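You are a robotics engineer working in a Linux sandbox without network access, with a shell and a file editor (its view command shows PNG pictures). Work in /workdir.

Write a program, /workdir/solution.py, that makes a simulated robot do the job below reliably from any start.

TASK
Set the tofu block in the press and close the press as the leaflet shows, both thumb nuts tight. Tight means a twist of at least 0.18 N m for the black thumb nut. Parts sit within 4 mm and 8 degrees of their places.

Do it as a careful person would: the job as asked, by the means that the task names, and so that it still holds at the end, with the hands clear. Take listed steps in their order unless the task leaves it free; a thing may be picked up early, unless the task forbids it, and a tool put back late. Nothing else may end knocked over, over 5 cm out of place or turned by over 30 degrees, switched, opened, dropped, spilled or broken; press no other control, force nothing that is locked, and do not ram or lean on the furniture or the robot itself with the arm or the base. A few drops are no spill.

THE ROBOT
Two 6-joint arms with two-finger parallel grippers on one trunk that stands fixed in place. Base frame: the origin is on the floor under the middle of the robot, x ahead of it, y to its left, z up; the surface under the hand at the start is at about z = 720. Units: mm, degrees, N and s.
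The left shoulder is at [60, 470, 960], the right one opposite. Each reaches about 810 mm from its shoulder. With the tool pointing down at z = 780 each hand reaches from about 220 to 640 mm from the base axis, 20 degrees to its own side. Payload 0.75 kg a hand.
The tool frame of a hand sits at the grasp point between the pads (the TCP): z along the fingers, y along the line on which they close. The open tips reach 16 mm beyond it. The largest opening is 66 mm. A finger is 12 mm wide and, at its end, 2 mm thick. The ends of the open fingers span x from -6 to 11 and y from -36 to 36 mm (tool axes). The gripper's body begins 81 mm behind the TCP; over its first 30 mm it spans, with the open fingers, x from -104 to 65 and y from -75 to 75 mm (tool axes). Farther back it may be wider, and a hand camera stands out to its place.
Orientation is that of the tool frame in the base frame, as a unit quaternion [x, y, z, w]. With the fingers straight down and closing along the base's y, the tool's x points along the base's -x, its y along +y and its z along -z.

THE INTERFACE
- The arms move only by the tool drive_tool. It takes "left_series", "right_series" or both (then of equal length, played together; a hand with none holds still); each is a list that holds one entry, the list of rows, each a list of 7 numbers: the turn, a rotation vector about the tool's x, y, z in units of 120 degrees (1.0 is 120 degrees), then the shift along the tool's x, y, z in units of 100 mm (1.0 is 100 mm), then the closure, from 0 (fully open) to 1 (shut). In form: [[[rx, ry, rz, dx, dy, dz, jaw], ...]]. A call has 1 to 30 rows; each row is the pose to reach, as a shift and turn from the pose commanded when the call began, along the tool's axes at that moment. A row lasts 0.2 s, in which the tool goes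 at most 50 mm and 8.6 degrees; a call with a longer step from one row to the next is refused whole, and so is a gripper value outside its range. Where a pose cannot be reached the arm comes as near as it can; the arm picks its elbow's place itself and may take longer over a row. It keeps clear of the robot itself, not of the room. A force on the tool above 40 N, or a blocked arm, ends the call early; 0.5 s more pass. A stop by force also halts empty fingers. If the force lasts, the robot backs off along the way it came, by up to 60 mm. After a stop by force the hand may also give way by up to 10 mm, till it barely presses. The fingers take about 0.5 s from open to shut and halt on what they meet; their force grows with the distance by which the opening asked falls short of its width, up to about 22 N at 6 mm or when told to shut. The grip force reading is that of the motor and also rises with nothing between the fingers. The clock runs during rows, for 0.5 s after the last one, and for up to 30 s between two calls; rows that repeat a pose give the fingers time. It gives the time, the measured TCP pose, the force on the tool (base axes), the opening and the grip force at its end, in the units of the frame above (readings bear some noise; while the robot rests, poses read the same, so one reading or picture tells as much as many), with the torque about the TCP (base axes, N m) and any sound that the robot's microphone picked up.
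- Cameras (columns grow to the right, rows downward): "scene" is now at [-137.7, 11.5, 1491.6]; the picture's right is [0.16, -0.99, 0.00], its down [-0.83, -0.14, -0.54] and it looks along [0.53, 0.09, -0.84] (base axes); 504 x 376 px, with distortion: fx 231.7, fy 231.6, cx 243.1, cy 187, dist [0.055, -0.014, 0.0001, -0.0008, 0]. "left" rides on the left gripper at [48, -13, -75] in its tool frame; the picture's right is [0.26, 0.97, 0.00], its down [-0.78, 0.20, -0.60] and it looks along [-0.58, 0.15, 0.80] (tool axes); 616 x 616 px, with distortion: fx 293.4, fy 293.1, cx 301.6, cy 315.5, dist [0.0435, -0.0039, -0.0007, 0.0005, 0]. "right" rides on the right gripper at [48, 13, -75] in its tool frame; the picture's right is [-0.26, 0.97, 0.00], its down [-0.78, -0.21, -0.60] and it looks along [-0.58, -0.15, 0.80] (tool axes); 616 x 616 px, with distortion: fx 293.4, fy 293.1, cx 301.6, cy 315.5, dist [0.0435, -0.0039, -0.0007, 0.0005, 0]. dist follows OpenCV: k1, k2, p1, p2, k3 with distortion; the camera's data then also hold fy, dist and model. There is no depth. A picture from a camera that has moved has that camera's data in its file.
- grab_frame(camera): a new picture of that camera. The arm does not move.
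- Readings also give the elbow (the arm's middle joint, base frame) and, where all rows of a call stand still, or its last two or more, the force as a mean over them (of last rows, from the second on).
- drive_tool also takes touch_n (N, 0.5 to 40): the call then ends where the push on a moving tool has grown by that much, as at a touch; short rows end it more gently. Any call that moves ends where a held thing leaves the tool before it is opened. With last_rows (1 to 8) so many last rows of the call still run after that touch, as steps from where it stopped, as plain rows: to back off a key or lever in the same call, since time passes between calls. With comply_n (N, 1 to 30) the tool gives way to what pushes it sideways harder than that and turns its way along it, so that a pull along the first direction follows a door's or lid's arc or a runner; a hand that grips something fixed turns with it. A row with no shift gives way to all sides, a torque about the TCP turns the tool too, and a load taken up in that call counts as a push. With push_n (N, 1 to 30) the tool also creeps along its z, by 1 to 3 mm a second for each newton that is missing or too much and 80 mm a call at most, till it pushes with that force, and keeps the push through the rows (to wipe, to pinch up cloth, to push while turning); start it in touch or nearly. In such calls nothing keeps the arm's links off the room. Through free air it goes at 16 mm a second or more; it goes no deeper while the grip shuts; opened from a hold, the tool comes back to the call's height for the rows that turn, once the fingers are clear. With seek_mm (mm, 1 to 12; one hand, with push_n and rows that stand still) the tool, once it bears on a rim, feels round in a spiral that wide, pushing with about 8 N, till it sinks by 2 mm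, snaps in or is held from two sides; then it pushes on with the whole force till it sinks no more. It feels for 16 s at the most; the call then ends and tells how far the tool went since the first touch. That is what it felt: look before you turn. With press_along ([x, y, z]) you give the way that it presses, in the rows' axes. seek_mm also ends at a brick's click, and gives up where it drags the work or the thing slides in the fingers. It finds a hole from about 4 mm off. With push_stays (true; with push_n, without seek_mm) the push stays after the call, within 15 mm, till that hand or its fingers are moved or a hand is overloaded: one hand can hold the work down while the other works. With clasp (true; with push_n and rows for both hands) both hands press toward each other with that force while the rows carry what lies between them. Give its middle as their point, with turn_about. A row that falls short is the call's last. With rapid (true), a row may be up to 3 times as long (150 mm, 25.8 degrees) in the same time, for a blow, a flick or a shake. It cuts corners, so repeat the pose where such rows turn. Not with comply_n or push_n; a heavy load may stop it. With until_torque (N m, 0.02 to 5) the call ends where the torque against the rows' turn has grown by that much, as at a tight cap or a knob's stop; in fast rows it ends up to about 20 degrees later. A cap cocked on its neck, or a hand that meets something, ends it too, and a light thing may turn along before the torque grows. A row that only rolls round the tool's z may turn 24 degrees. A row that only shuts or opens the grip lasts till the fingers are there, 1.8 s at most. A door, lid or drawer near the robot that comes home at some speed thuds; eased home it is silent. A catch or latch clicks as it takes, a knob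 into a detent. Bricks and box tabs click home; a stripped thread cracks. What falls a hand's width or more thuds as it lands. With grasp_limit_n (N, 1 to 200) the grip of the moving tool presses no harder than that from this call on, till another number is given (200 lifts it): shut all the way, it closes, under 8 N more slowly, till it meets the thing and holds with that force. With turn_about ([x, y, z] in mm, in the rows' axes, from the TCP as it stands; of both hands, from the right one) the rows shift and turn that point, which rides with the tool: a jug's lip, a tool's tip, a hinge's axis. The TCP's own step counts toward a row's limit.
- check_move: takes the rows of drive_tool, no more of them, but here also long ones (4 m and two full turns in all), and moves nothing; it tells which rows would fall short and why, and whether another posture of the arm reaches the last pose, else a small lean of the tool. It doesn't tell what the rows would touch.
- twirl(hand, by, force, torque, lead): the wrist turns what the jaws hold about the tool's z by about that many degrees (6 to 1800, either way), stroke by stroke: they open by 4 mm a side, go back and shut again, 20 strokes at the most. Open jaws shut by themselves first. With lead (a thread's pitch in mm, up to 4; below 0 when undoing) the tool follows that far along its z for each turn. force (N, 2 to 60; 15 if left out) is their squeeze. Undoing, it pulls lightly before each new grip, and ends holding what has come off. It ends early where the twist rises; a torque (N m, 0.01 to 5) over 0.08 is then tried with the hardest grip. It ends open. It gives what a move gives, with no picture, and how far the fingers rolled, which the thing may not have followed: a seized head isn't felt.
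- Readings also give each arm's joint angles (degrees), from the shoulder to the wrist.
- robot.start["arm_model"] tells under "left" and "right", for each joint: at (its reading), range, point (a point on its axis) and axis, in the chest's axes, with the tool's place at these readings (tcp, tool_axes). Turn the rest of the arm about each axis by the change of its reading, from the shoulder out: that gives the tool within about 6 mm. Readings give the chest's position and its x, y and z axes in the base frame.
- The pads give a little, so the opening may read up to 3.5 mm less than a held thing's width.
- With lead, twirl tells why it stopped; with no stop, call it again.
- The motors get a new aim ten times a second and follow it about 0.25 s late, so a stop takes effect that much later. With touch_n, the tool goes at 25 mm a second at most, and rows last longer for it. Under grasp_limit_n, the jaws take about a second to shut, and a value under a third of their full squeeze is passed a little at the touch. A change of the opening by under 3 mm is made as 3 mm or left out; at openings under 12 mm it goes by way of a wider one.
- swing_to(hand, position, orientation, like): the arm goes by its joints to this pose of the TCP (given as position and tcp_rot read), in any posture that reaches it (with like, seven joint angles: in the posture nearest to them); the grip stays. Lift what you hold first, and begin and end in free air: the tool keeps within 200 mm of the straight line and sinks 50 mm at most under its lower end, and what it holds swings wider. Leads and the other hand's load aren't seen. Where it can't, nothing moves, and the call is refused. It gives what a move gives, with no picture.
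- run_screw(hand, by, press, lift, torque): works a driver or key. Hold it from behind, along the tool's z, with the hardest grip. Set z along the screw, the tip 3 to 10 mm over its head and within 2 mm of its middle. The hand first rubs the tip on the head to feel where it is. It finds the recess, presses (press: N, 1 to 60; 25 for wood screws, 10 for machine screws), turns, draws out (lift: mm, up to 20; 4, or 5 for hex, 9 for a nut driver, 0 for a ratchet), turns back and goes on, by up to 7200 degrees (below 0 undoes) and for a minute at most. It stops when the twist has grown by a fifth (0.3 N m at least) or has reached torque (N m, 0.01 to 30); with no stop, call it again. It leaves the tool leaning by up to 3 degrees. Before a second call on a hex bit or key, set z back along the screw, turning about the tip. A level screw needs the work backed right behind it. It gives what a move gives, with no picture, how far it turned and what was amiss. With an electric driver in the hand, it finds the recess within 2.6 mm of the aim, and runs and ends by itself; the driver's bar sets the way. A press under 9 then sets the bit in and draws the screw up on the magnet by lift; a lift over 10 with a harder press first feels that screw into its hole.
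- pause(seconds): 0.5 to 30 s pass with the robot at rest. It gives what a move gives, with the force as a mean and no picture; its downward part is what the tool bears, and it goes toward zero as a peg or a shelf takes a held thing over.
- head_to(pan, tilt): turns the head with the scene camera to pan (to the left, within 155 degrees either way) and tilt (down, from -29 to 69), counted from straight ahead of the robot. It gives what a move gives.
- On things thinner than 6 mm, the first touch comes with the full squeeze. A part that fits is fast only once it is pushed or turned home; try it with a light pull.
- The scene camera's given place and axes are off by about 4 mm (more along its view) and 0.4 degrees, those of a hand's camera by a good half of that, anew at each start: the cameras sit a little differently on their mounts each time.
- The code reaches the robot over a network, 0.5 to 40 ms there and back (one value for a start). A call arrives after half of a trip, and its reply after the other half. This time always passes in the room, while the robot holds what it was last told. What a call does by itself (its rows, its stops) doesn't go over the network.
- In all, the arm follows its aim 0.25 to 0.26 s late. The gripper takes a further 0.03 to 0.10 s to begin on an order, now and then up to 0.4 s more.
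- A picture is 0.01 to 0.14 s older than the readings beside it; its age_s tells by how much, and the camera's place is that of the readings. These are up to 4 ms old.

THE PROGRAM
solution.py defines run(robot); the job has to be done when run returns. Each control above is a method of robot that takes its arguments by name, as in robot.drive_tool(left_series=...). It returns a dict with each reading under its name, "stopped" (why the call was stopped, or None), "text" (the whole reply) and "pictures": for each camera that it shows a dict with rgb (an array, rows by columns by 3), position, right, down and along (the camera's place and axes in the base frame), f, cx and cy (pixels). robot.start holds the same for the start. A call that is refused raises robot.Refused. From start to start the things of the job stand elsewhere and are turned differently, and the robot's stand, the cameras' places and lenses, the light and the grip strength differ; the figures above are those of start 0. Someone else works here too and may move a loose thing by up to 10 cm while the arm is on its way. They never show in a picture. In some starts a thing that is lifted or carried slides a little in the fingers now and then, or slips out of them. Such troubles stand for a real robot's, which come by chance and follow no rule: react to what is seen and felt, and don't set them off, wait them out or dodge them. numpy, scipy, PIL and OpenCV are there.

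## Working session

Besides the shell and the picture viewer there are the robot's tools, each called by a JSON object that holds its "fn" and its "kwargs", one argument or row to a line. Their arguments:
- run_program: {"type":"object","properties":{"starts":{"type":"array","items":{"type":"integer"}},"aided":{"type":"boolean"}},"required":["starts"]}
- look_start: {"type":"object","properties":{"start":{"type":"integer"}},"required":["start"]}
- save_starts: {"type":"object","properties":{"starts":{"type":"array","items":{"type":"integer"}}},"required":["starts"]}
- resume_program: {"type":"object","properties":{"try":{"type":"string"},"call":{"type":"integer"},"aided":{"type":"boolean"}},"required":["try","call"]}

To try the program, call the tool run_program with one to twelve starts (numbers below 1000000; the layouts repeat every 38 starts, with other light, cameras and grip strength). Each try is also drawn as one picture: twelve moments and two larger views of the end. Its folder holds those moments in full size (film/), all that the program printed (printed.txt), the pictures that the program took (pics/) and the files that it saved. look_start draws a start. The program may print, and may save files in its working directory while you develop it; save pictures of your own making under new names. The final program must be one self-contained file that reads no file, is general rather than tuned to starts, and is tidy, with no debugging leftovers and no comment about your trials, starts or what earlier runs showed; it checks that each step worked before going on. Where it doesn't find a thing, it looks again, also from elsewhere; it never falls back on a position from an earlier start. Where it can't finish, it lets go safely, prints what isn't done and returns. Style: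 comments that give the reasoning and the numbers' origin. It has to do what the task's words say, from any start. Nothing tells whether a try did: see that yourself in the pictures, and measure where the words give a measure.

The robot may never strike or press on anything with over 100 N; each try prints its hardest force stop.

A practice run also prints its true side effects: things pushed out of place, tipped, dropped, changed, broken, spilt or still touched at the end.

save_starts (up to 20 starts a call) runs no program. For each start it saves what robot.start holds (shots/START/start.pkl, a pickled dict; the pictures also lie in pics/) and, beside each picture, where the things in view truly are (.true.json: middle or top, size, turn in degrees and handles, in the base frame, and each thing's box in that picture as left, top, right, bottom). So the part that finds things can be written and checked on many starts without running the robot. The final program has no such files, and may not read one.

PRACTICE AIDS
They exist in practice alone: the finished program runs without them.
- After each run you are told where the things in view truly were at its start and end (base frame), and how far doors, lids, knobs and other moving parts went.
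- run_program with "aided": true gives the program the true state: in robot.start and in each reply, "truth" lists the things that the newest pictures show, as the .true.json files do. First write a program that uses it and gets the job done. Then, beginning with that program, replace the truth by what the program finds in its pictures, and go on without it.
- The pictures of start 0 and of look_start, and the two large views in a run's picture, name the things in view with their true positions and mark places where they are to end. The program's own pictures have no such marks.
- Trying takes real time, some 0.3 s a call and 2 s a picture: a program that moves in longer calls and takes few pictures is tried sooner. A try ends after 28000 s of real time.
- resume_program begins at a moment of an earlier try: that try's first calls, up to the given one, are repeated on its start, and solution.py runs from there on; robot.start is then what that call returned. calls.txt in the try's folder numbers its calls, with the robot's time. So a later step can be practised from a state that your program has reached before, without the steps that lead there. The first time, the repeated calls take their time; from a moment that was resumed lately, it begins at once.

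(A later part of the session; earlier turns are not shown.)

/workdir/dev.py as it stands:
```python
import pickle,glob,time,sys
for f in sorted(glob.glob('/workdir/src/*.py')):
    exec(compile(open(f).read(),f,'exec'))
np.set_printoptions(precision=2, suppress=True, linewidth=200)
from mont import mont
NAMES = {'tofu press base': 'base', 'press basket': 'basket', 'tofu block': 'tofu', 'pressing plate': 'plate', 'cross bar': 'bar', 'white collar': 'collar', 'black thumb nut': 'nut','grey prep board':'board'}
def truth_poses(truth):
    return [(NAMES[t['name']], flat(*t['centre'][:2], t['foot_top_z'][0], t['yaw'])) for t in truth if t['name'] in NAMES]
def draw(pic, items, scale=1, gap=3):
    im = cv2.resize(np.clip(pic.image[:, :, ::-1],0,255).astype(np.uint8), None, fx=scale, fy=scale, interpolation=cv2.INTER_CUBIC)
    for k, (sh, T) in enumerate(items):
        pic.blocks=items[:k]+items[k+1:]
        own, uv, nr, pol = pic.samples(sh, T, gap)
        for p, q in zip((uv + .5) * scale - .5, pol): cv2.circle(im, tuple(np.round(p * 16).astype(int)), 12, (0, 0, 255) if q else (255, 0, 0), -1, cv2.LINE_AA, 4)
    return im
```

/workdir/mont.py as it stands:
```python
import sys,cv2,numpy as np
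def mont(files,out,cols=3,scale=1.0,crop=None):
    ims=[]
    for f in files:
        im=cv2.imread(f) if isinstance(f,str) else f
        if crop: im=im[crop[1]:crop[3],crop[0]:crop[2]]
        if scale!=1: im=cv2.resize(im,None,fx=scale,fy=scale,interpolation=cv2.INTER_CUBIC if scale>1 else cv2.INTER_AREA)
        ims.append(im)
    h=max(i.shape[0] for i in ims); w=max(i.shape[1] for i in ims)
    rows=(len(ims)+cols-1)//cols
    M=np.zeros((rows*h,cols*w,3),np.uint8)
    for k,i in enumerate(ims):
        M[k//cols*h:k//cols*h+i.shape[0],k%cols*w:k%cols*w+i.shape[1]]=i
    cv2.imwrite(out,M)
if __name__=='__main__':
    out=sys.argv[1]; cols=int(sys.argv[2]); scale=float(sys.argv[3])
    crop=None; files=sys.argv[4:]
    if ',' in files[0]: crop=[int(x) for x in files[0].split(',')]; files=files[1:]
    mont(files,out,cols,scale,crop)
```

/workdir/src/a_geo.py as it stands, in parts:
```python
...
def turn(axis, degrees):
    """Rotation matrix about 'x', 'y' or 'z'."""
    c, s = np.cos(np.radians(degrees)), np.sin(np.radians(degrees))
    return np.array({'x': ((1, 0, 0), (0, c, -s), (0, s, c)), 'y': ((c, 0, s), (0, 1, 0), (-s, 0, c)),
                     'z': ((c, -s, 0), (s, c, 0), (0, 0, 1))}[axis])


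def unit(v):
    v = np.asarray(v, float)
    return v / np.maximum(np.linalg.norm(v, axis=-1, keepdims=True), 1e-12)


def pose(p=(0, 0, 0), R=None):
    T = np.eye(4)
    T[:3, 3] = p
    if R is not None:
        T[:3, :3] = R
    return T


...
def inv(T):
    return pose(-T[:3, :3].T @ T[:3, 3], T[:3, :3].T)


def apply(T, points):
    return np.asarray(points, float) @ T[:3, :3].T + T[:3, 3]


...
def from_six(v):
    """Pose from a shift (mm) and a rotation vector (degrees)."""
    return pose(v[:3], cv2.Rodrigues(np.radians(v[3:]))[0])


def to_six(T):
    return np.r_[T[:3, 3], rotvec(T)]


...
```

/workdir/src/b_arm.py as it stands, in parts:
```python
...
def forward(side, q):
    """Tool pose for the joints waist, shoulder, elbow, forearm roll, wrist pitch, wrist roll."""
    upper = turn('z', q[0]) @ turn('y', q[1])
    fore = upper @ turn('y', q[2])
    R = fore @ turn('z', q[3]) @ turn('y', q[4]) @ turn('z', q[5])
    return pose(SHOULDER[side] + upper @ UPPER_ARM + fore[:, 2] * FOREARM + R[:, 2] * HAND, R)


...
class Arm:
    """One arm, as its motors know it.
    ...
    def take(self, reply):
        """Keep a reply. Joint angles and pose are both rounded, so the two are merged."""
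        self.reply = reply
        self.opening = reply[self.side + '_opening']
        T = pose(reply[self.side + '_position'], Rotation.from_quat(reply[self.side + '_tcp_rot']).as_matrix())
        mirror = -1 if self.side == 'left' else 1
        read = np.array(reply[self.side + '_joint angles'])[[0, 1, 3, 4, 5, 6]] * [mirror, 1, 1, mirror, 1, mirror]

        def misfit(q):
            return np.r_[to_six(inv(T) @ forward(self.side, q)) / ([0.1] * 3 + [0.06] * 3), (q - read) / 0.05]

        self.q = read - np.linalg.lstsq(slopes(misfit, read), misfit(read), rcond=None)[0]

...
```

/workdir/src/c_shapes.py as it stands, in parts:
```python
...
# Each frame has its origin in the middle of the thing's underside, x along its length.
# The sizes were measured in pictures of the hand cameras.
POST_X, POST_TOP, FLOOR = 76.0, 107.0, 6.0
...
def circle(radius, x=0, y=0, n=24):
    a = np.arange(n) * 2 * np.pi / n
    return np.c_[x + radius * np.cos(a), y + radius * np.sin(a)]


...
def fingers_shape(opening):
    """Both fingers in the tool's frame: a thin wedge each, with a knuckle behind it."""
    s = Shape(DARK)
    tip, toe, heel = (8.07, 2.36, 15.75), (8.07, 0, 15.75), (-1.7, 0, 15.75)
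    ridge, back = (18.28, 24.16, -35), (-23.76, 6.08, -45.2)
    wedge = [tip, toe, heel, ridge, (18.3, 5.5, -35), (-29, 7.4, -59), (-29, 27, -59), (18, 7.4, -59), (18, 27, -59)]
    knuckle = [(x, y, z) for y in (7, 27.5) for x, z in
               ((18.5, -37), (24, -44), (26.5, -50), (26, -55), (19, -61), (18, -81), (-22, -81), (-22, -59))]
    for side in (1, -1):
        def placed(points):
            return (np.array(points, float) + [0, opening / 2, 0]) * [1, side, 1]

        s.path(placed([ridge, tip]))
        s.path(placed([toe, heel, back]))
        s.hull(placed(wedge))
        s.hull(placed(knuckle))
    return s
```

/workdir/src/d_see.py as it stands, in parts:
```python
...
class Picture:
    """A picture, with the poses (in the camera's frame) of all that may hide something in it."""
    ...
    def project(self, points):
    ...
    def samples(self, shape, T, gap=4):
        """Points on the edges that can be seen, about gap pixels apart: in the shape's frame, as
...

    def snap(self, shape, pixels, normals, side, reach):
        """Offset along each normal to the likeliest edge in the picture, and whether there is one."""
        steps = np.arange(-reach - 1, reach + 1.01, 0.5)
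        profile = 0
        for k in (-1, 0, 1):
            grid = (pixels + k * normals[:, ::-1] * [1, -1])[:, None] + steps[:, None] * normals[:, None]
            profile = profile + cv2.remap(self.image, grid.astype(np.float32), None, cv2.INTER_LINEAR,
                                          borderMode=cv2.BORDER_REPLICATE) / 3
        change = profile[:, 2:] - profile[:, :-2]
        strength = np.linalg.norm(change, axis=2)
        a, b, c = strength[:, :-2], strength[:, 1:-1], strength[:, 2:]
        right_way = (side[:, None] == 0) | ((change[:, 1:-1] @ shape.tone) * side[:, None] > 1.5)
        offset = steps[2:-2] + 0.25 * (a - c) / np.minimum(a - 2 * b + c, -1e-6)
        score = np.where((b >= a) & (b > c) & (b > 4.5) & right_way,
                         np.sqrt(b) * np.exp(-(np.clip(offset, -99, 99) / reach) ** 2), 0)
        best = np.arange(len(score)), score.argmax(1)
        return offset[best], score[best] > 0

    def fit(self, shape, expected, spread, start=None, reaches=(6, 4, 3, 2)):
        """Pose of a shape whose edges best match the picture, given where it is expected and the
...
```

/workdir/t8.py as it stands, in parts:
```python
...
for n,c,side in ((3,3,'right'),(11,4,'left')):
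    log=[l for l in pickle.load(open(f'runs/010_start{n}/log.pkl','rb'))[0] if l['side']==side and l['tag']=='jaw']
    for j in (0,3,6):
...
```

View /workdir/v/a.png

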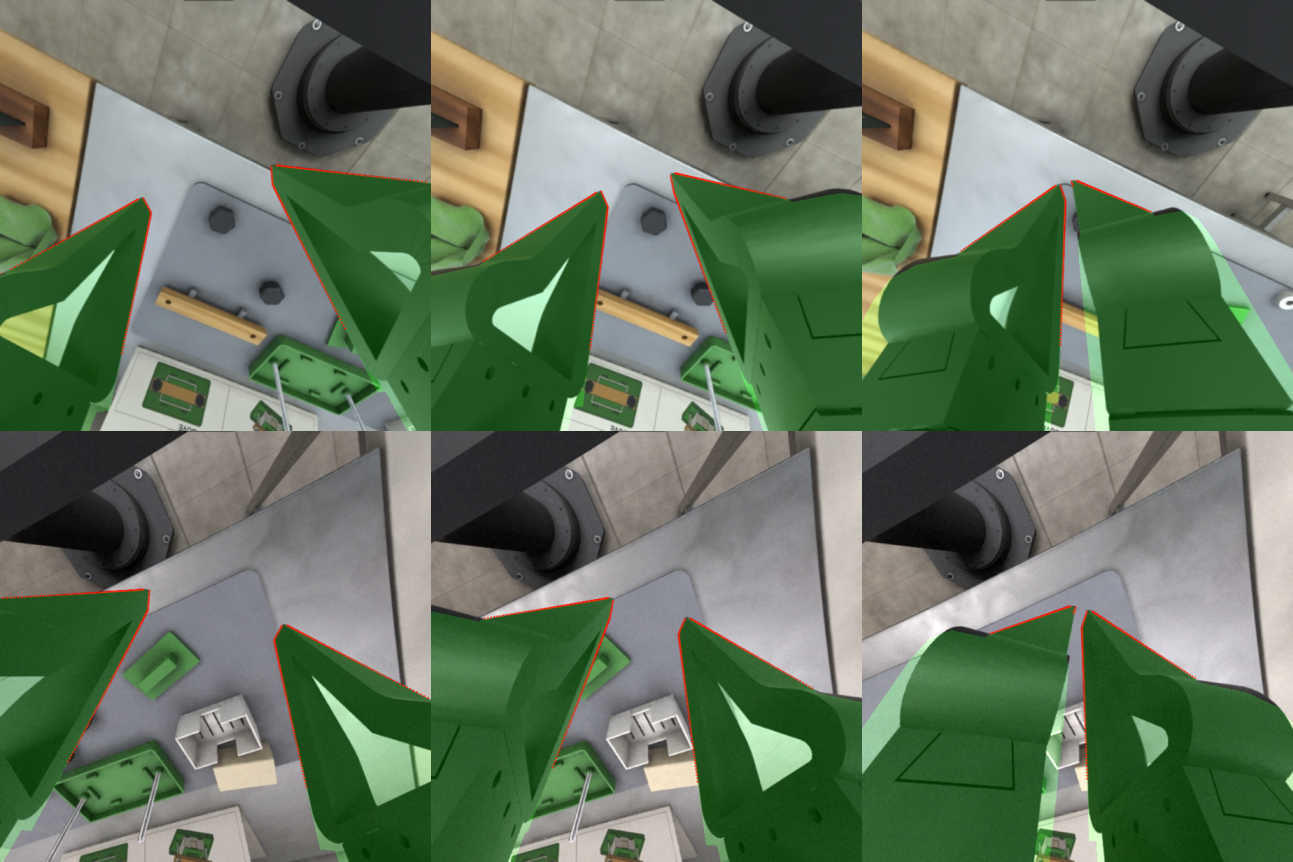

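```bash
cd /workdir && sed -i 's/(24, -44), (26.5, -50), (26, -55)/(25.2, -44.5), (27.3, -50), (26.5, -55)/' src/c_shapes.py && python3 - <<'E'
s=open('src/d_see.py').read()
s=s.replace('''    def snap(self, shape''','''    def feature(self, tone):
        """How much of a thing's colour each pixel has, whatever the strength of the light."""
        colour = np.log(self.image + 12) @ np.array(tone, np.float32)
        if tone[0] == tone[1] == tone[2]:                   # white and black things have no hue
            grey = np.log(self.image + 12)
            grey -= np.median(grey[::4, ::4].reshape(-1, 3) - grey[::4, ::4].reshape(-1, 3).mean(1, keepdims=True), axis=0)
            colour -= np.maximum(grey.max(2) - grey.min(2) - 0.12, 0)
        return colour

    def scan(self, shape, poses, shifts, blur):
        """Of the given poses, each moved by each of the shifts, the one whose outline lies best."""
        smooth = cv2.GaussianBlur(self.feature(shape.tone), (0, 0), blur)
        rise = np.dstack([cv2.Sobel(smooth, -1, 1, 0), cv2.Sobel(smooth, -1, 0, 1)]) * blur / 3
        rise /= np.linalg.norm(rise, axis=2, keepdims=True) + 0.12
        best = (-np.inf, None)
        for T in poses:
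            own, _, normals, side = self.samples(shape, T, 2 * blur + 1)
            if np.count_nonzero(side) >= 6:
                pixels = self.project(apply(T, own[side != 0]) + shifts[:, None]).astype(np.float32)
                score = np.sum(cv2.remap(rise, pixels, None, cv2.INTER_LINEAR) * (normals * side[:, None])[side != 0], axis=(1, 2))
                score /= np.count_nonzero(side) + 4
                if score.max() > best[0]:
                    best = (score.max(), pose(shifts[score.argmax()]) @ T)
        return best[1]

    def snap(self, shape''')
open('src/d_see.py','w').write(s)
E
cat > src/e_world.py <<'E'


# ---------------------------------------------------------------- where things and hands truly are

TABLE, BOARD_TOP = 720.0, 729.0
# Shape, and the turn after which the thing looks the same (0: any).
KINDS = {'board': (board_shape, 360), 'base': (base_shape, 180), 'bar': (bar_shape, 180), 'basket': (basket_shape, 180),
         'tofu': (tofu_shape, 180), 'plate': (plate_shape, 180), 'nut': (nut_shape, 60), 'collar': (collar_shape, 0)}

# An arm's errors and their standard deviations: the joints' zeros, the part of these that changes
# from pose to pose, the sag under the arm's weight, and the camera's seat on the hand.
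ZERO, SLACK, SAG, SEAT = slice(0, 6), slice(6, 12), slice(12, 18), slice(18, 24)
ARM_DOUBT = np.array([1, 1.5, 1.5, 2.5, 2.5, 2.5] + [0.12, 0.15, 0.2, 0.2, 0.2, 0.2]
                     + [0, 0.5, 0.5, 0.5, 0.5, 0] + [2.5, 2, 3, 0.25, 0.25, 0.25])


def gravity(q):
    """Torque of the arm's weight on each joint, as a share of its greatest."""
    fore = turn('y', q[1] + q[2])
    hand = fore @ turn('z', q[3]) @ turn('y', q[4])
    wrist = np.cross(hand[:, 2], [0, 0, -1])
    elbow = 0.83 * fore[0, 2] + 0.17 * wrist[1]
    return np.array([0, 0.6 * np.sin(np.radians(q[1] + 11)) + 0.4 * elbow, elbow, wrist @ fore[:, 2], wrist @ hand[:, 1], 0])


def grid(*axes):
    return np.stack(np.meshgrid(*axes, indexing='ij'), -1).reshape(-1, len(axes))


def span(half, step):
    return np.arange(-int(half / step), int(half / step) + 1) * float(step)


class Thing:
    def __init__(self, kind, first):
        self.kind, self.slot = kind, slice(first, first + 6)
        self.shape, self.period = KINDS[kind][0](), KINDS[kind][1]
        self.T = None                                       # pose in the parent's frame, once it is found
        self.parent = None                                  # None for the room, an arm, or another thing
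        self.seen = False                                   # in the newest picture


class World:
    """A Kalman filter over the arms' errors and the things' poses, fed by the hand cameras."""

    def __init__(self, robot):
        self.robot = robot
        self.left, self.right = self.arms = [Arm(robot, 'left'), Arm(robot, 'right')]
        kinds = ['base', 'bar', 'basket', 'tofu', 'plate', 'nut', 'nut', 'collar', 'collar', 'board']
        self.things = [Thing(kind, 48 + 6 * n) for n, kind in enumerate(kinds)]
        self.base, self.bar, self.basket, self.tofu, self.plate = self.things[:5]
        self.nuts, self.collars, self.board = self.things[5:7], self.things[7:9], self.things[9]
        self.x = np.zeros(48 + 6 * len(kinds))
        self.P = np.diag(np.r_[ARM_DOUBT, ARM_DOUBT, np.zeros(6 * len(kinds))] ** 2)
        for n, arm in enumerate(self.arms):
            data = robot.start['pictures'][arm.side]
            axes = Rotation.from_matrix(np.c_[data['right'], data['down'], data['along']]).as_matrix()
            arm.slot, arm.looked_from = slice(24 * n, 24 * n + 24), arm.q
            arm.seat = inv(forward(arm.side, arm.q)) @ pose(data['position'], axes)

    # -- poses

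    def joint_error(self, arm, q, x=None):
        e = (self.x if x is None else x)[arm.slot]
        return e[ZERO] + e[SLACK] + e[SAG] * gravity(q)

    def tool(self, arm, x=None):
        return forward(arm.side, arm.q + self.joint_error(arm, arm.q, x))

    def camera(self, arm, x=None):
        return self.tool(arm, x) @ from_six((self.x if x is None else x)[arm.slot][SEAT]) @ arm.seat

    def where(self, body, x=None):
        if body is None or isinstance(body, Arm):
            return np.eye(4) if body is None else self.tool(body, x)
        return self.where(body.parent, x) @ body.T @ from_six((self.x if x is None else x)[body.slot])

    def known(self):
        return [thing for thing in self.things if thing.T is not None]

    def put(self, thing, T, doubt, parent=None):
        """Start anew on a thing: it is at T in the room, give or take doubt, and moves with parent."""
        thing.parent, thing.T = parent, inv(self.where(parent)) @ T
        self.x[thing.slot], self.P[thing.slot], self.P[:, thing.slot] = 0, 0, 0
        self.loosen(thing, doubt)

    def loosen(self, thing, doubt):
        self.P[thing.slot, thing.slot] += np.diag(np.square(doubt, dtype=float))

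    # -- the filter

    def linear(self, arm, body):
        """A body's pose in an arm's camera, and how that changes with the filter's state."""
        T = inv(self.camera(arm)) @ self.where(body)
        used, link = set(range(arm.slot.start, arm.slot.stop)), body
        while link is not None:
            used |= set(range(link.slot.start, link.slot.stop))
            link = None if isinstance(link, Arm) else link.parent
        rate = np.zeros((6, len(self.x)))
        for k in used:
            x = self.x.copy()
            x[k] += 0.01
            rate[:, k] = to_six(inv(T) @ inv(self.camera(arm, x)) @ self.where(body, x)) / 0.01
        return T, rate

    def measure(self, picture, arm, body, shape, start=None, reaches=(6, 4, 3, 2), least=0.62):
        """Fit a body in the picture. If its edges match, and the pose is a likely one, learn from it."""
        expected, rate = self.linear(arm, body)
        spread = rate @ self.P @ rate.T + 1e-6 * np.eye(6)
        if start is None:
            middle = apply(expected, (shape.low + shape.high) / 2)
            pixel = np.linalg.norm(middle) / picture.focal[0]
            half = 2.5 * np.sqrt(np.linalg.eigvalsh(spread[:3, :3])[-1]) + 2 * pixel
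            step = max(1.5 * pixel, half / 12)
            across = unit(np.cross(middle, [0, 1, 0]))
            shifts = grid(span(half, step), span(half, step)) @ np.array([across, np.cross(unit(middle), across)])
            start = picture.scan(shape, [expected], shifts, max(1.5, step / pixel))
        result = None if start is None else picture.fit(shape, expected, spread, start, reaches)
        if result is None:
            return False
        T, information, matched = result
        change = to_six(inv(expected) @ T)
        self.last = (matched, change @ np.linalg.solve(spread, change))
        if matched < least or change @ np.linalg.solve(spread, change) > 40:
            return False
        before = self.x.copy()
        for again in range(3):
            self.x = before + self.P @ rate.T @ np.linalg.solve(spread, change + rate @ (self.x - before))
            if np.abs(change).max() < 1.5:
                break
            expected, rate = self.linear(arm, body)
            spread, change = rate @ self.P @ rate.T + 1e-6 * np.eye(6), to_six(inv(expected) @ T)
        gain = self.P @ rate.T
        self.P -= gain @ np.linalg.solve(np.eye(6) + information @ spread, information) @ gain.T
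        self.P = (self.P + self.P.T) / 2
        for thing in self.known():
            thing.T = thing.T @ from_six(self.x[thing.slot])
            self.x[thing.slot] = 0
        return True

    def calibrate(self, arm, data):
        """Find the camera's seat from the outline of the open fingers."""
        picture, fingers = Picture(data), fingers_shape(arm.opening)
        T = inv(self.camera(arm)) @ self.tool(arm)
        start = picture.scan(fingers, [T], grid(span(7, 0.7), span(6, 0.7), span(9, 1)) @ T[:3, :3].T, 2)
        return self.measure(picture, arm, arm, fingers, start, (5, 4, 3, 2), 0.8)

    def stage(self, picture, arm, thing):
        """Tell the picture what may hide the thing."""
        view = inv(self.camera(arm))
        picture.blocks = [(other.shape, view @ self.where(other)) for other in self.known() if other not in (thing, self.board)]
        picture.blocks.append((picture.fingers, view @ self.tool(arm)))

    def observe(self, arm, data):
        """Take in a picture: follow up all known things in it."""
        keep = 0.9 * np.exp(-np.abs(arm.q - arm.looked_from).max() / 25)
        arm.looked_from, slack = arm.q, np.arange(len(self.x))[arm.slot][SLACK]
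        self.x[slack] *= keep
        self.P[slack] *= keep
        self.P[:, slack] *= keep
        self.P[slack, slack] += (1 - keep ** 2) * ARM_DOUBT[SLACK] ** 2
        picture = Picture(data)
        picture.fingers = fingers_shape(arm.opening)
        for thing in self.known():
            self.stage(picture, arm, thing)
            self.last = None
            thing.seen = self.measure(picture, arm, thing, thing.shape)
            thing.last = self.last
        return picture
E
cat > replay.py <<'E'
from dev import *
class Fake:
    def __init__(s,n): s.start=pickle.load(open(f'/workdir/shots/{n%38}/start.pkl','rb'))
def alltruth(log):
    T={}
    for l in log:
        for k,P in truth_poses(l['truth'] or []): T[(k,round(P[0,3]),round(P[1,3]))]=(k,P)
    return list(T.values())
def match(w,tr):
    used=set(); out={}
    for k,P in tr:
        t=next((t for t in w.things if t.kind==k and t not in used),None)
        if t: used.add(t); out[t]=P
    return out
def view(w,arm,pic,scale=1):
    C=inv(w.camera(arm)); return draw(pic,[(t.shape,C@w.where(t)) for t in w.known()]+[(pic.fingers,C@w.tool(arm))],scale)
E
cat > t9.py <<'E'
from replay import *
n=int(sys.argv[1])
log=pickle.load(open(f'runs/010_start{n}/log.pkl','rb'))[0]
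w=World(Fake(n))
for t,P in match(w,alltruth(log)).items(): w.put(t,P,[.3,.3,.1,.05,.05,.3])
ims=[]
for side in ('left','right'):
    a=getattr(w,side); L=[l for l in log if l['side']==side]
    a.q=L[0]['q']; a.opening=L[0]['opening']; print(w.calibrate(a,L[0]['pic']),w.last,w.x[a.slot][SEAT])
    for l in L[:16]:
        a.q=l['q']; a.opening=l['opening']; t0=time.time()
        pic=w.observe(a,l['pic']); 
        print('%.1fs'%(time.time()-t0),' '.join('%s%s %.2f/%.0f'%('' if t.seen else '!',t.kind[:3],*t.last) for t in w.known() if t.last),w.joint_error(a,a.q))
        ims.append(view(w,a,pic))
pickle.dump(ims,open('v/ims.pkl','wb'))
mont([ims[i] for i in (0,2,4,16,18,20)],'v/a.png',3,1)
E
python3 t9.py 11
```

```text
True (np.float64(0.9641693811074918), np.float64(1.4824270816950287)) [-0.07 -2.   -0.33 -0.07  0.03 -0.15]
0.5s bas 0.97/4 tof 0.99/1 pla 0.95/2 nut 0.84/2 boa 0.75/3 [ 1.87  0.37 -0.67 -3.34  1.89  1.97]
0.6s bas 0.86/0 bas 0.97/2 tof 0.97/1 pla 0.92/1 nut 0.85/0 !col 0.23/2 !boa 0.59/3 [ 1.7   0.47 -0.94 -3.3   2.31  1.74]
0.6s bas 1.00/0 bas 0.97/3 tof 0.95/1 pla 0.81/2 nut 0.88/3 nut 0.89/1 boa 0.83/9 [ 1.75  0.68 -1.29 -3.53  2.27  1.86]
0.6s bas 0.62/0 bar 0.81/4 bas 0.94/2 tof 0.92/1 pla 0.95/1 nut 0.96/1 nut 0.92/0 col 0.80/0 boa 0.77/7 [ 1.89  0.47 -0.93 -3.67  2.16  2.06]
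0.6s bas 0.74/1 bar 0.91/2 bas 0.99/3 tof 0.96/1 pla 0.97/2 nut 0.94/1 nut 0.88/1 !col 0.25/0 boa 0.85/4 [ 1.8   0.4  -0.99 -3.71  2.23  1.97]
0.6s bas 0.63/1 bas 0.97/2 tof 0.97/0 pla 0.93/2 nut 0.87/2 !boa 0.35/6 [ 1.75  0.32 -0.87 -3.56  2.37  1.88]
0.6s bas 0.89/1 bar 0.71/0 bas 1.00/5 pla 0.71/1 nut 0.90/0 nut 0.84/0 col 0.90/1 boa 0.87/3 [ 1.74  0.5  -1.13 -3.58  2.25  1.82]
0.6s bas 0.86/0 bar 0.82/1 bas 1.00/2 pla 0.85/1 nut 0.93/0 nut 0.80/0 col 0.87/0 boa 0.71/1 [ 1.76  0.5  -1.16 -3.64  2.33  1.81]
0.6s bas 0.82/1 bar 0.94/1 nut 0.91/0 nut 0.80/0 col 0.91/0 boa 0.67/3 [ 1.71  0.49 -1.13 -3.59  2.31  1.85]
0.6s bas 0.81/1 bar 0.90/1 nut 0.93/0 nut 0.79/0 col 0.88/0 boa 0.64/1 [ 1.72  0.5  -1.14 -3.66  2.32  1.86]
0.6s bas 0.85/1 bar 0.93/1 nut 0.93/0 nut 0.81/0 col 0.88/0 boa 0.67/1 [ 1.77  0.49 -1.11 -3.64  2.33  1.83]
0.6s bas 0.84/0 bar 0.95/1 nut 0.92/0 nut 0.85/0 col 0.88/0 boa 0.66/1 [ 1.77  0.49 -1.12 -3.65  2.33  1.85]
0.6s bas 0.81/0 bar 0.95/1 bas 0.96/0 tof 0.93/0 pla 0.98/2 nut 0.78/0 nut 0.88/1 boa 0.69/1 [ 1.65  0.49 -1.06 -3.46  2.31  1.73]
0.6s bas 0.93/1 bas 0.97/3 tof 0.95/1 pla 1.00/0 !nut 0.61/0 nut 0.95/0 !boa 0.38/1 [ 1.69  0.53 -1.19 -3.62  2.37  1.72]
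0.6s bas 0.78/1 bar 0.98/1 bas 1.00/1 tof 0.98/0 nut 0.74/3 boa 1.00/0 [ 1.67  0.51 -1.12 -3.75  2.28  1.87]
0.6s !bas 0.52/2 bas 0.99/2 tof 0.95/1 pla 0.98/0 boa 0.67/3 [ 1.86  0.48 -0.88 -3.33  2.18  1.75]
True (np.float64(0.9873015873015873), np.float64(5.499837728446671)) [-0.33 -1.02  5.75  0.05 -0.11  0.29]
0.5s bar 1.00/1 !col 0.48/9 boa 0.73/12 [ 0.85 -0.4   1.76 -1.9  -2.81 -1.22]
0.6s bas 0.63/2 bar 0.99/2 pla 0.87/6 nut 0.77/0 nut 0.95/0 col 0.64/1 col 0.80/0 boa 0.62/4 [ 1.1  -0.28  0.7  -1.96 -1.42 -0.71]
0.5s bar 0.95/2 nut 0.85/1 col 0.82/0 boa 0.96/4 [ 0.97 -0.41  0.82 -1.86 -1.38 -0.85]
0.8s !bas 0.58/1 bar 0.99/3 bas 0.86/0 tof 0.84/1 pla 0.93/4 nut 0.94/0 nut 0.93/0 col 0.83/0 boa 0.64/3 [ 1.02 -0.26  0.53 -1.83 -1.11 -0.81]
0.7s bas 0.64/1 bar 1.00/1 bas 0.87/1 tof 0.96/1 nut 0.86/0 col 0.91/1 !boa 0.57/1 [ 0.96 -0.31  0.72 -1.83 -1.22 -0.77]
0.6s !bas 0.54/0 bar 0.97/0 !nut 0.62/0 nut 0.88/0 !col 0.44/1 boa 0.88/3 [ 1.04 -0.21  0.49 -1.9  -1.15 -0.78]
0.7s !bas 0.60/0 bar 1.00/1 bas 0.91/0 tof 0.87/0 pla 0.96/0 nut 0.83/2 nut 0.85/0 !col 0.38/1 !boa 0.46/1 [ 0.9  -0.34  0.69 -1.75 -1.15 -0.93]
0.7s bas 0.63/0 bar 1.00/3 bas 0.90/1 tof 0.93/1 pla 0.94/0 nut 0.80/0 nut 0.88/0 !col 0.34/2 !boa 0.41/0 [ 0.9  -0.29  0.65 -1.78 -1.13 -0.95]
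0.7s bas 0.65/0 bar 0.93/4 bas 0.86/1 tof 0.93/0 pla 0.94/0 nut 0.82/0 nut 0.89/0 !col 0.21/0 !boa 0.35/0 [ 0.88 -0.29  0.63 -1.75 -1.1  -0.94]
0.6s !bas 0.47/4 bar 1.00/1 bas 0.83/0 tof 0.91/0 pla 0.87/0 nut 0.78/0 nut 0.89/0 !col 0.18/0 !boa 0.37/0 [ 0.88 -0.3   0.65 -1.76 -1.13 -0.94]
0.6s bas 0.65/0 bar 0.86/1 bas 0.86/1 tof 0.93/0 pla 0.95/0 nut 0.82/0 nut 0.91/0 !col 0.29/0 !boa 0.34/0 [ 0.88 -0.3   0.67 -1.75 -1.06 -0.95]
0.6s !bas 0.43/7 bar 1.00/1 bas 0.85/0 tof 0.87/0 pla 0.89/0 nut 0.79/0 nut 0.89/0 !col 0.16/0 !boa 0.33/0 [ 0.91 -0.32  0.68 -1.79 -1.1  -0.96]
0.6s bas 0.78/0 bar 0.97/1 nut 0.84/0 nut 0.76/0 col 0.98/0 boa 0.98/0 [ 0.98 -0.25  0.6  -1.87 -1.07 -0.83]
0.6s bas 0.95/0 bar 0.97/0 nut 0.79/2 !col 0.12/1 col 0.98/0 boa 0.90/3 [ 0.88 -0.27  0.55 -1.69 -1.04 -0.96]
0.6s bas 0.84/0 bar 0.98/1 bas 0.69/1 nut 0.93/4 boa 1.00/1 [ 0.92 -0.3   0.65 -1.82 -1.07 -0.84]
0.6s !bas 0.55/0 bar 0.98/2 nut 0.94/0 col 0.83/1 boa 0.83/6 [ 1.06 -0.16  0.44 -1.71 -1.13 -0.78]
```

```bash
cd /workdir && cat > t10.py <<'E'
from replay import *
n=int(sys.argv[1]); side=sys.argv[2]; idx=eval(sys.argv[3]); kind=sys.argv[4]
log=pickle.load(open(f'runs/010_start{n}/log.pkl','rb'))[0]
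w=World(Fake(n))
for t,P in match(w,alltruth(log)).items(): w.put(t,P,[.3,.3,.1,.05,.05,.3])
a=getattr(w,side); L=[l for l in log if l['side']==side]
a.q=L[0]['q']; a.opening=L[0]['opening']; w.calibrate(a,L[0]['pic']); ims=[]
for i,l in enumerate(L[:max(idx)+1]):
    a.q=l['q']; a.opening=l['opening']; pic=w.observe(a,l['pic'])
    if i in idx:
        t=getattr(w,kind); t=t[0] if isinstance(t,list) else t
        w.stage(pic,a,t); T=inv(w.camera(a))@w.where(t); own,uv,nr,sd=pic.samples(t.shape,T,4); off,ok=pic.snap(t.shape,uv,nr,sd,2)
        lo=np.maximum(uv.min(0)-10,0).astype(int); hi=np.minimum(uv.max(0)+10,616).astype(int); k=800/(hi-lo).max()
        im=cv2.resize(l['pic']['rgb'][lo[1]:hi[1],lo[0]:hi[0],::-1],None,fx=k,fy=k,interpolation=cv2.INTER_CUBIC)
        for p,o,f in zip((uv-lo+.5)*k-.5,off,ok): cv2.circle(im,tuple(np.round(p*16).astype(int)),24,(0,0,255) if not f else (255,0,0) if abs(o)<.7 else (0,255,255),-1,cv2.LINE_AA,4)
        ims.append(im)
mont(ims,'v/a.png',2,1)
E
python3 t10.py 11 left "[3,8,12,14]" base
```

```text
(no output)
```

View /workdir/v/a.png

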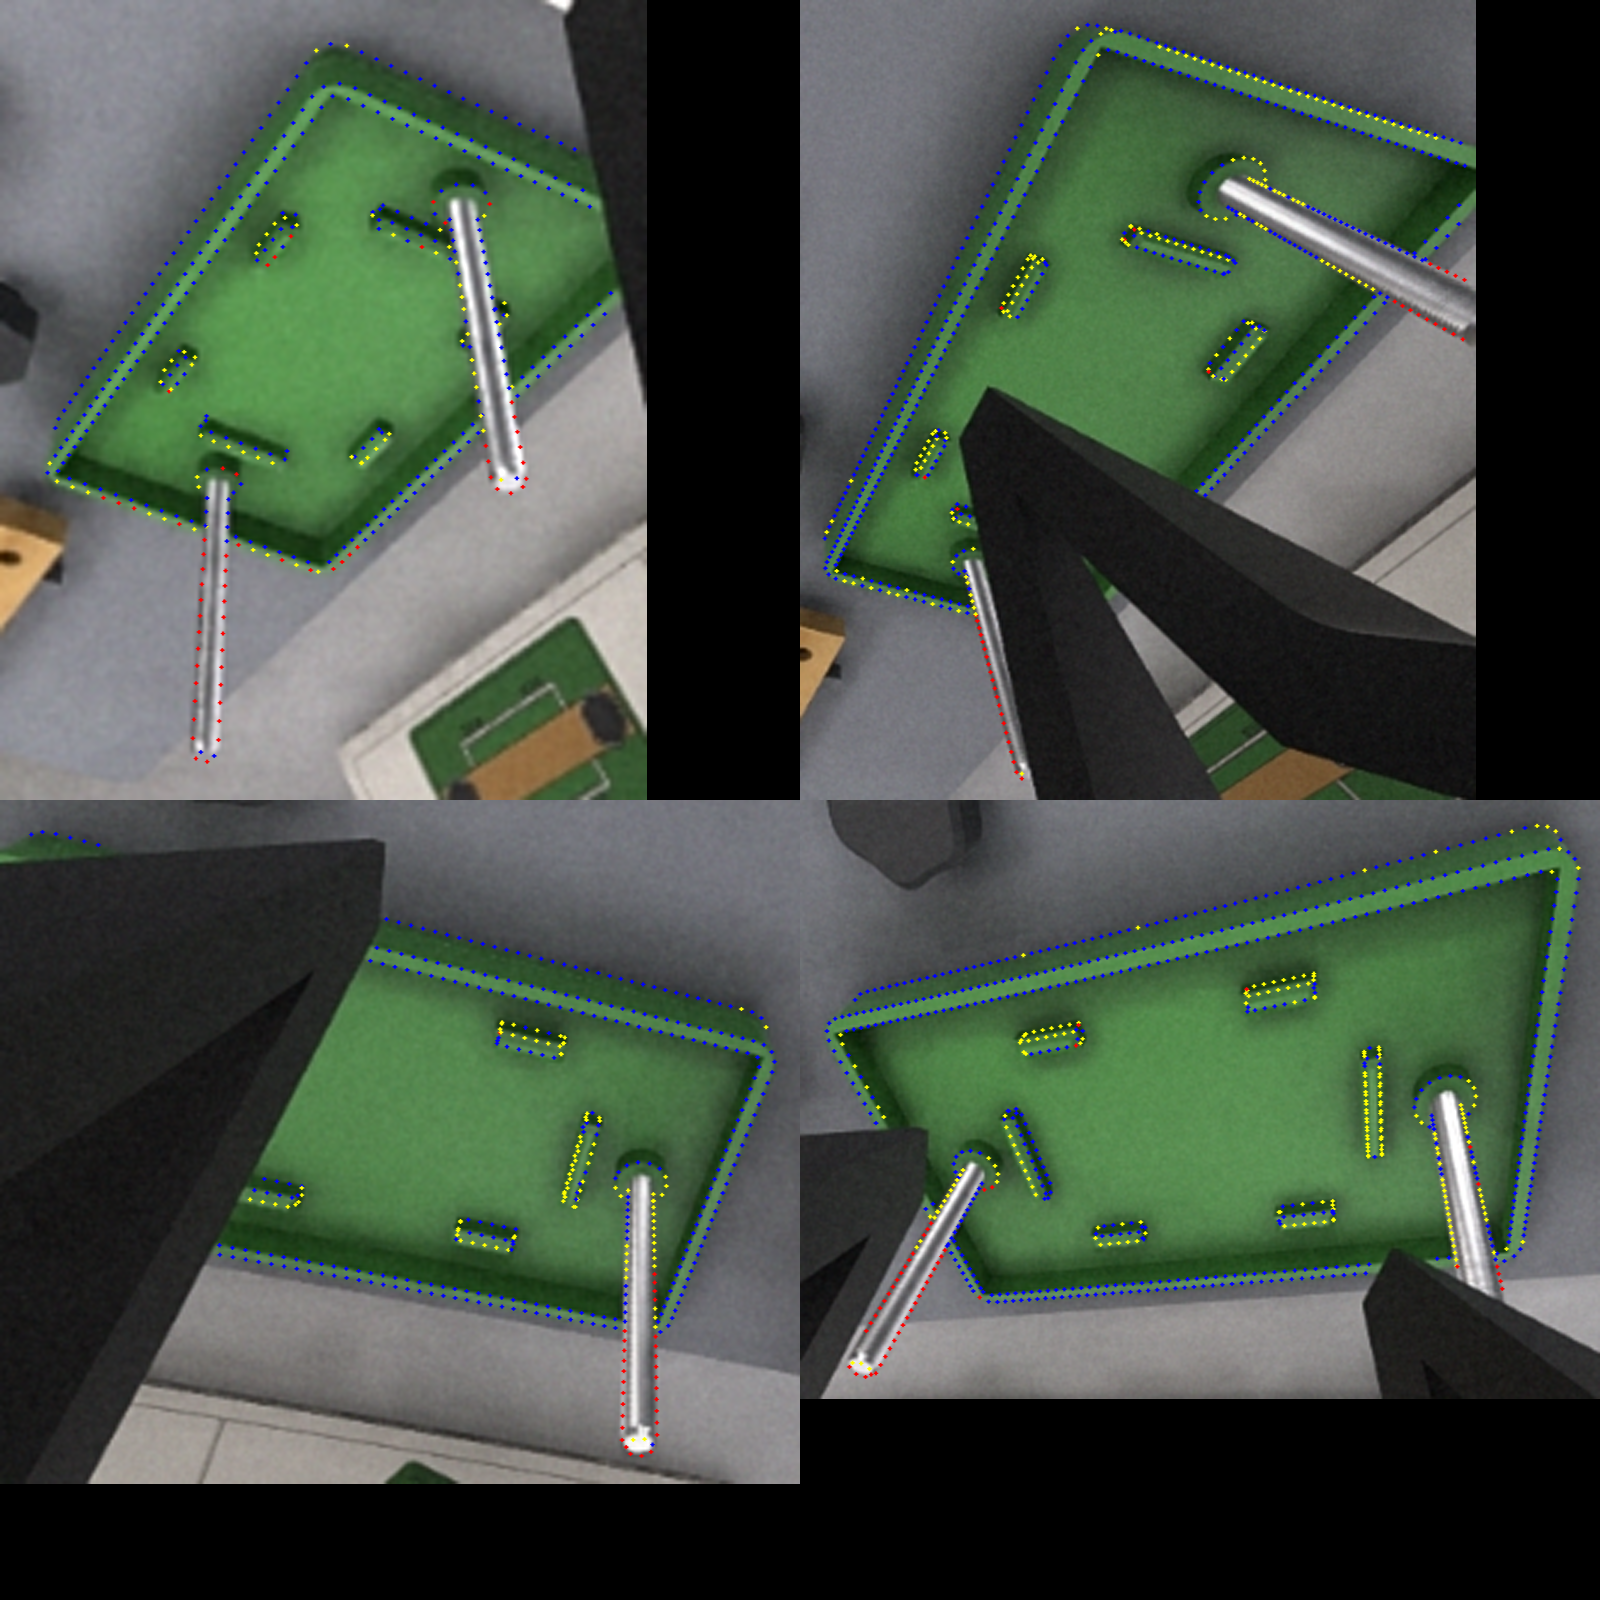

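```bash
cd /workdir && python3 - <<'E'
import pickle,cv2,numpy as np
from mont import mont
ims=[]
for n,i,c in ((3,14,None),(36,14,None),(0,14,None),(0,8,None)):
    l=pickle.load(open(f'runs/010_start{n}/log.pkl','rb'))[0][i]
    im=l['pic']['rgb'].astype(int); g=(im[...,1]-(im[...,0]+im[...,2])/2>20).astype(np.uint8)
    k,lab,st,ce=cv2.connectedComponentsWithStats(g); j=1+st[1:,4].argmax(); x,y=ce[j].astype(int)
    x=min(max(x,110),506);y=min(max(y,80),536)
    ims.append(cv2.resize(np.clip(l['pic']['rgb'][y-80:y+80,x-110:x+110,::-1]*1.5,0,255).astype(np.uint8),None,fx=3.4,fy=3.4,interpolation=cv2.INTER_CUBIC)[::-1,::-1])
mont(ims,'v/a.png',2,1)
E
```

```text
(no output)
```

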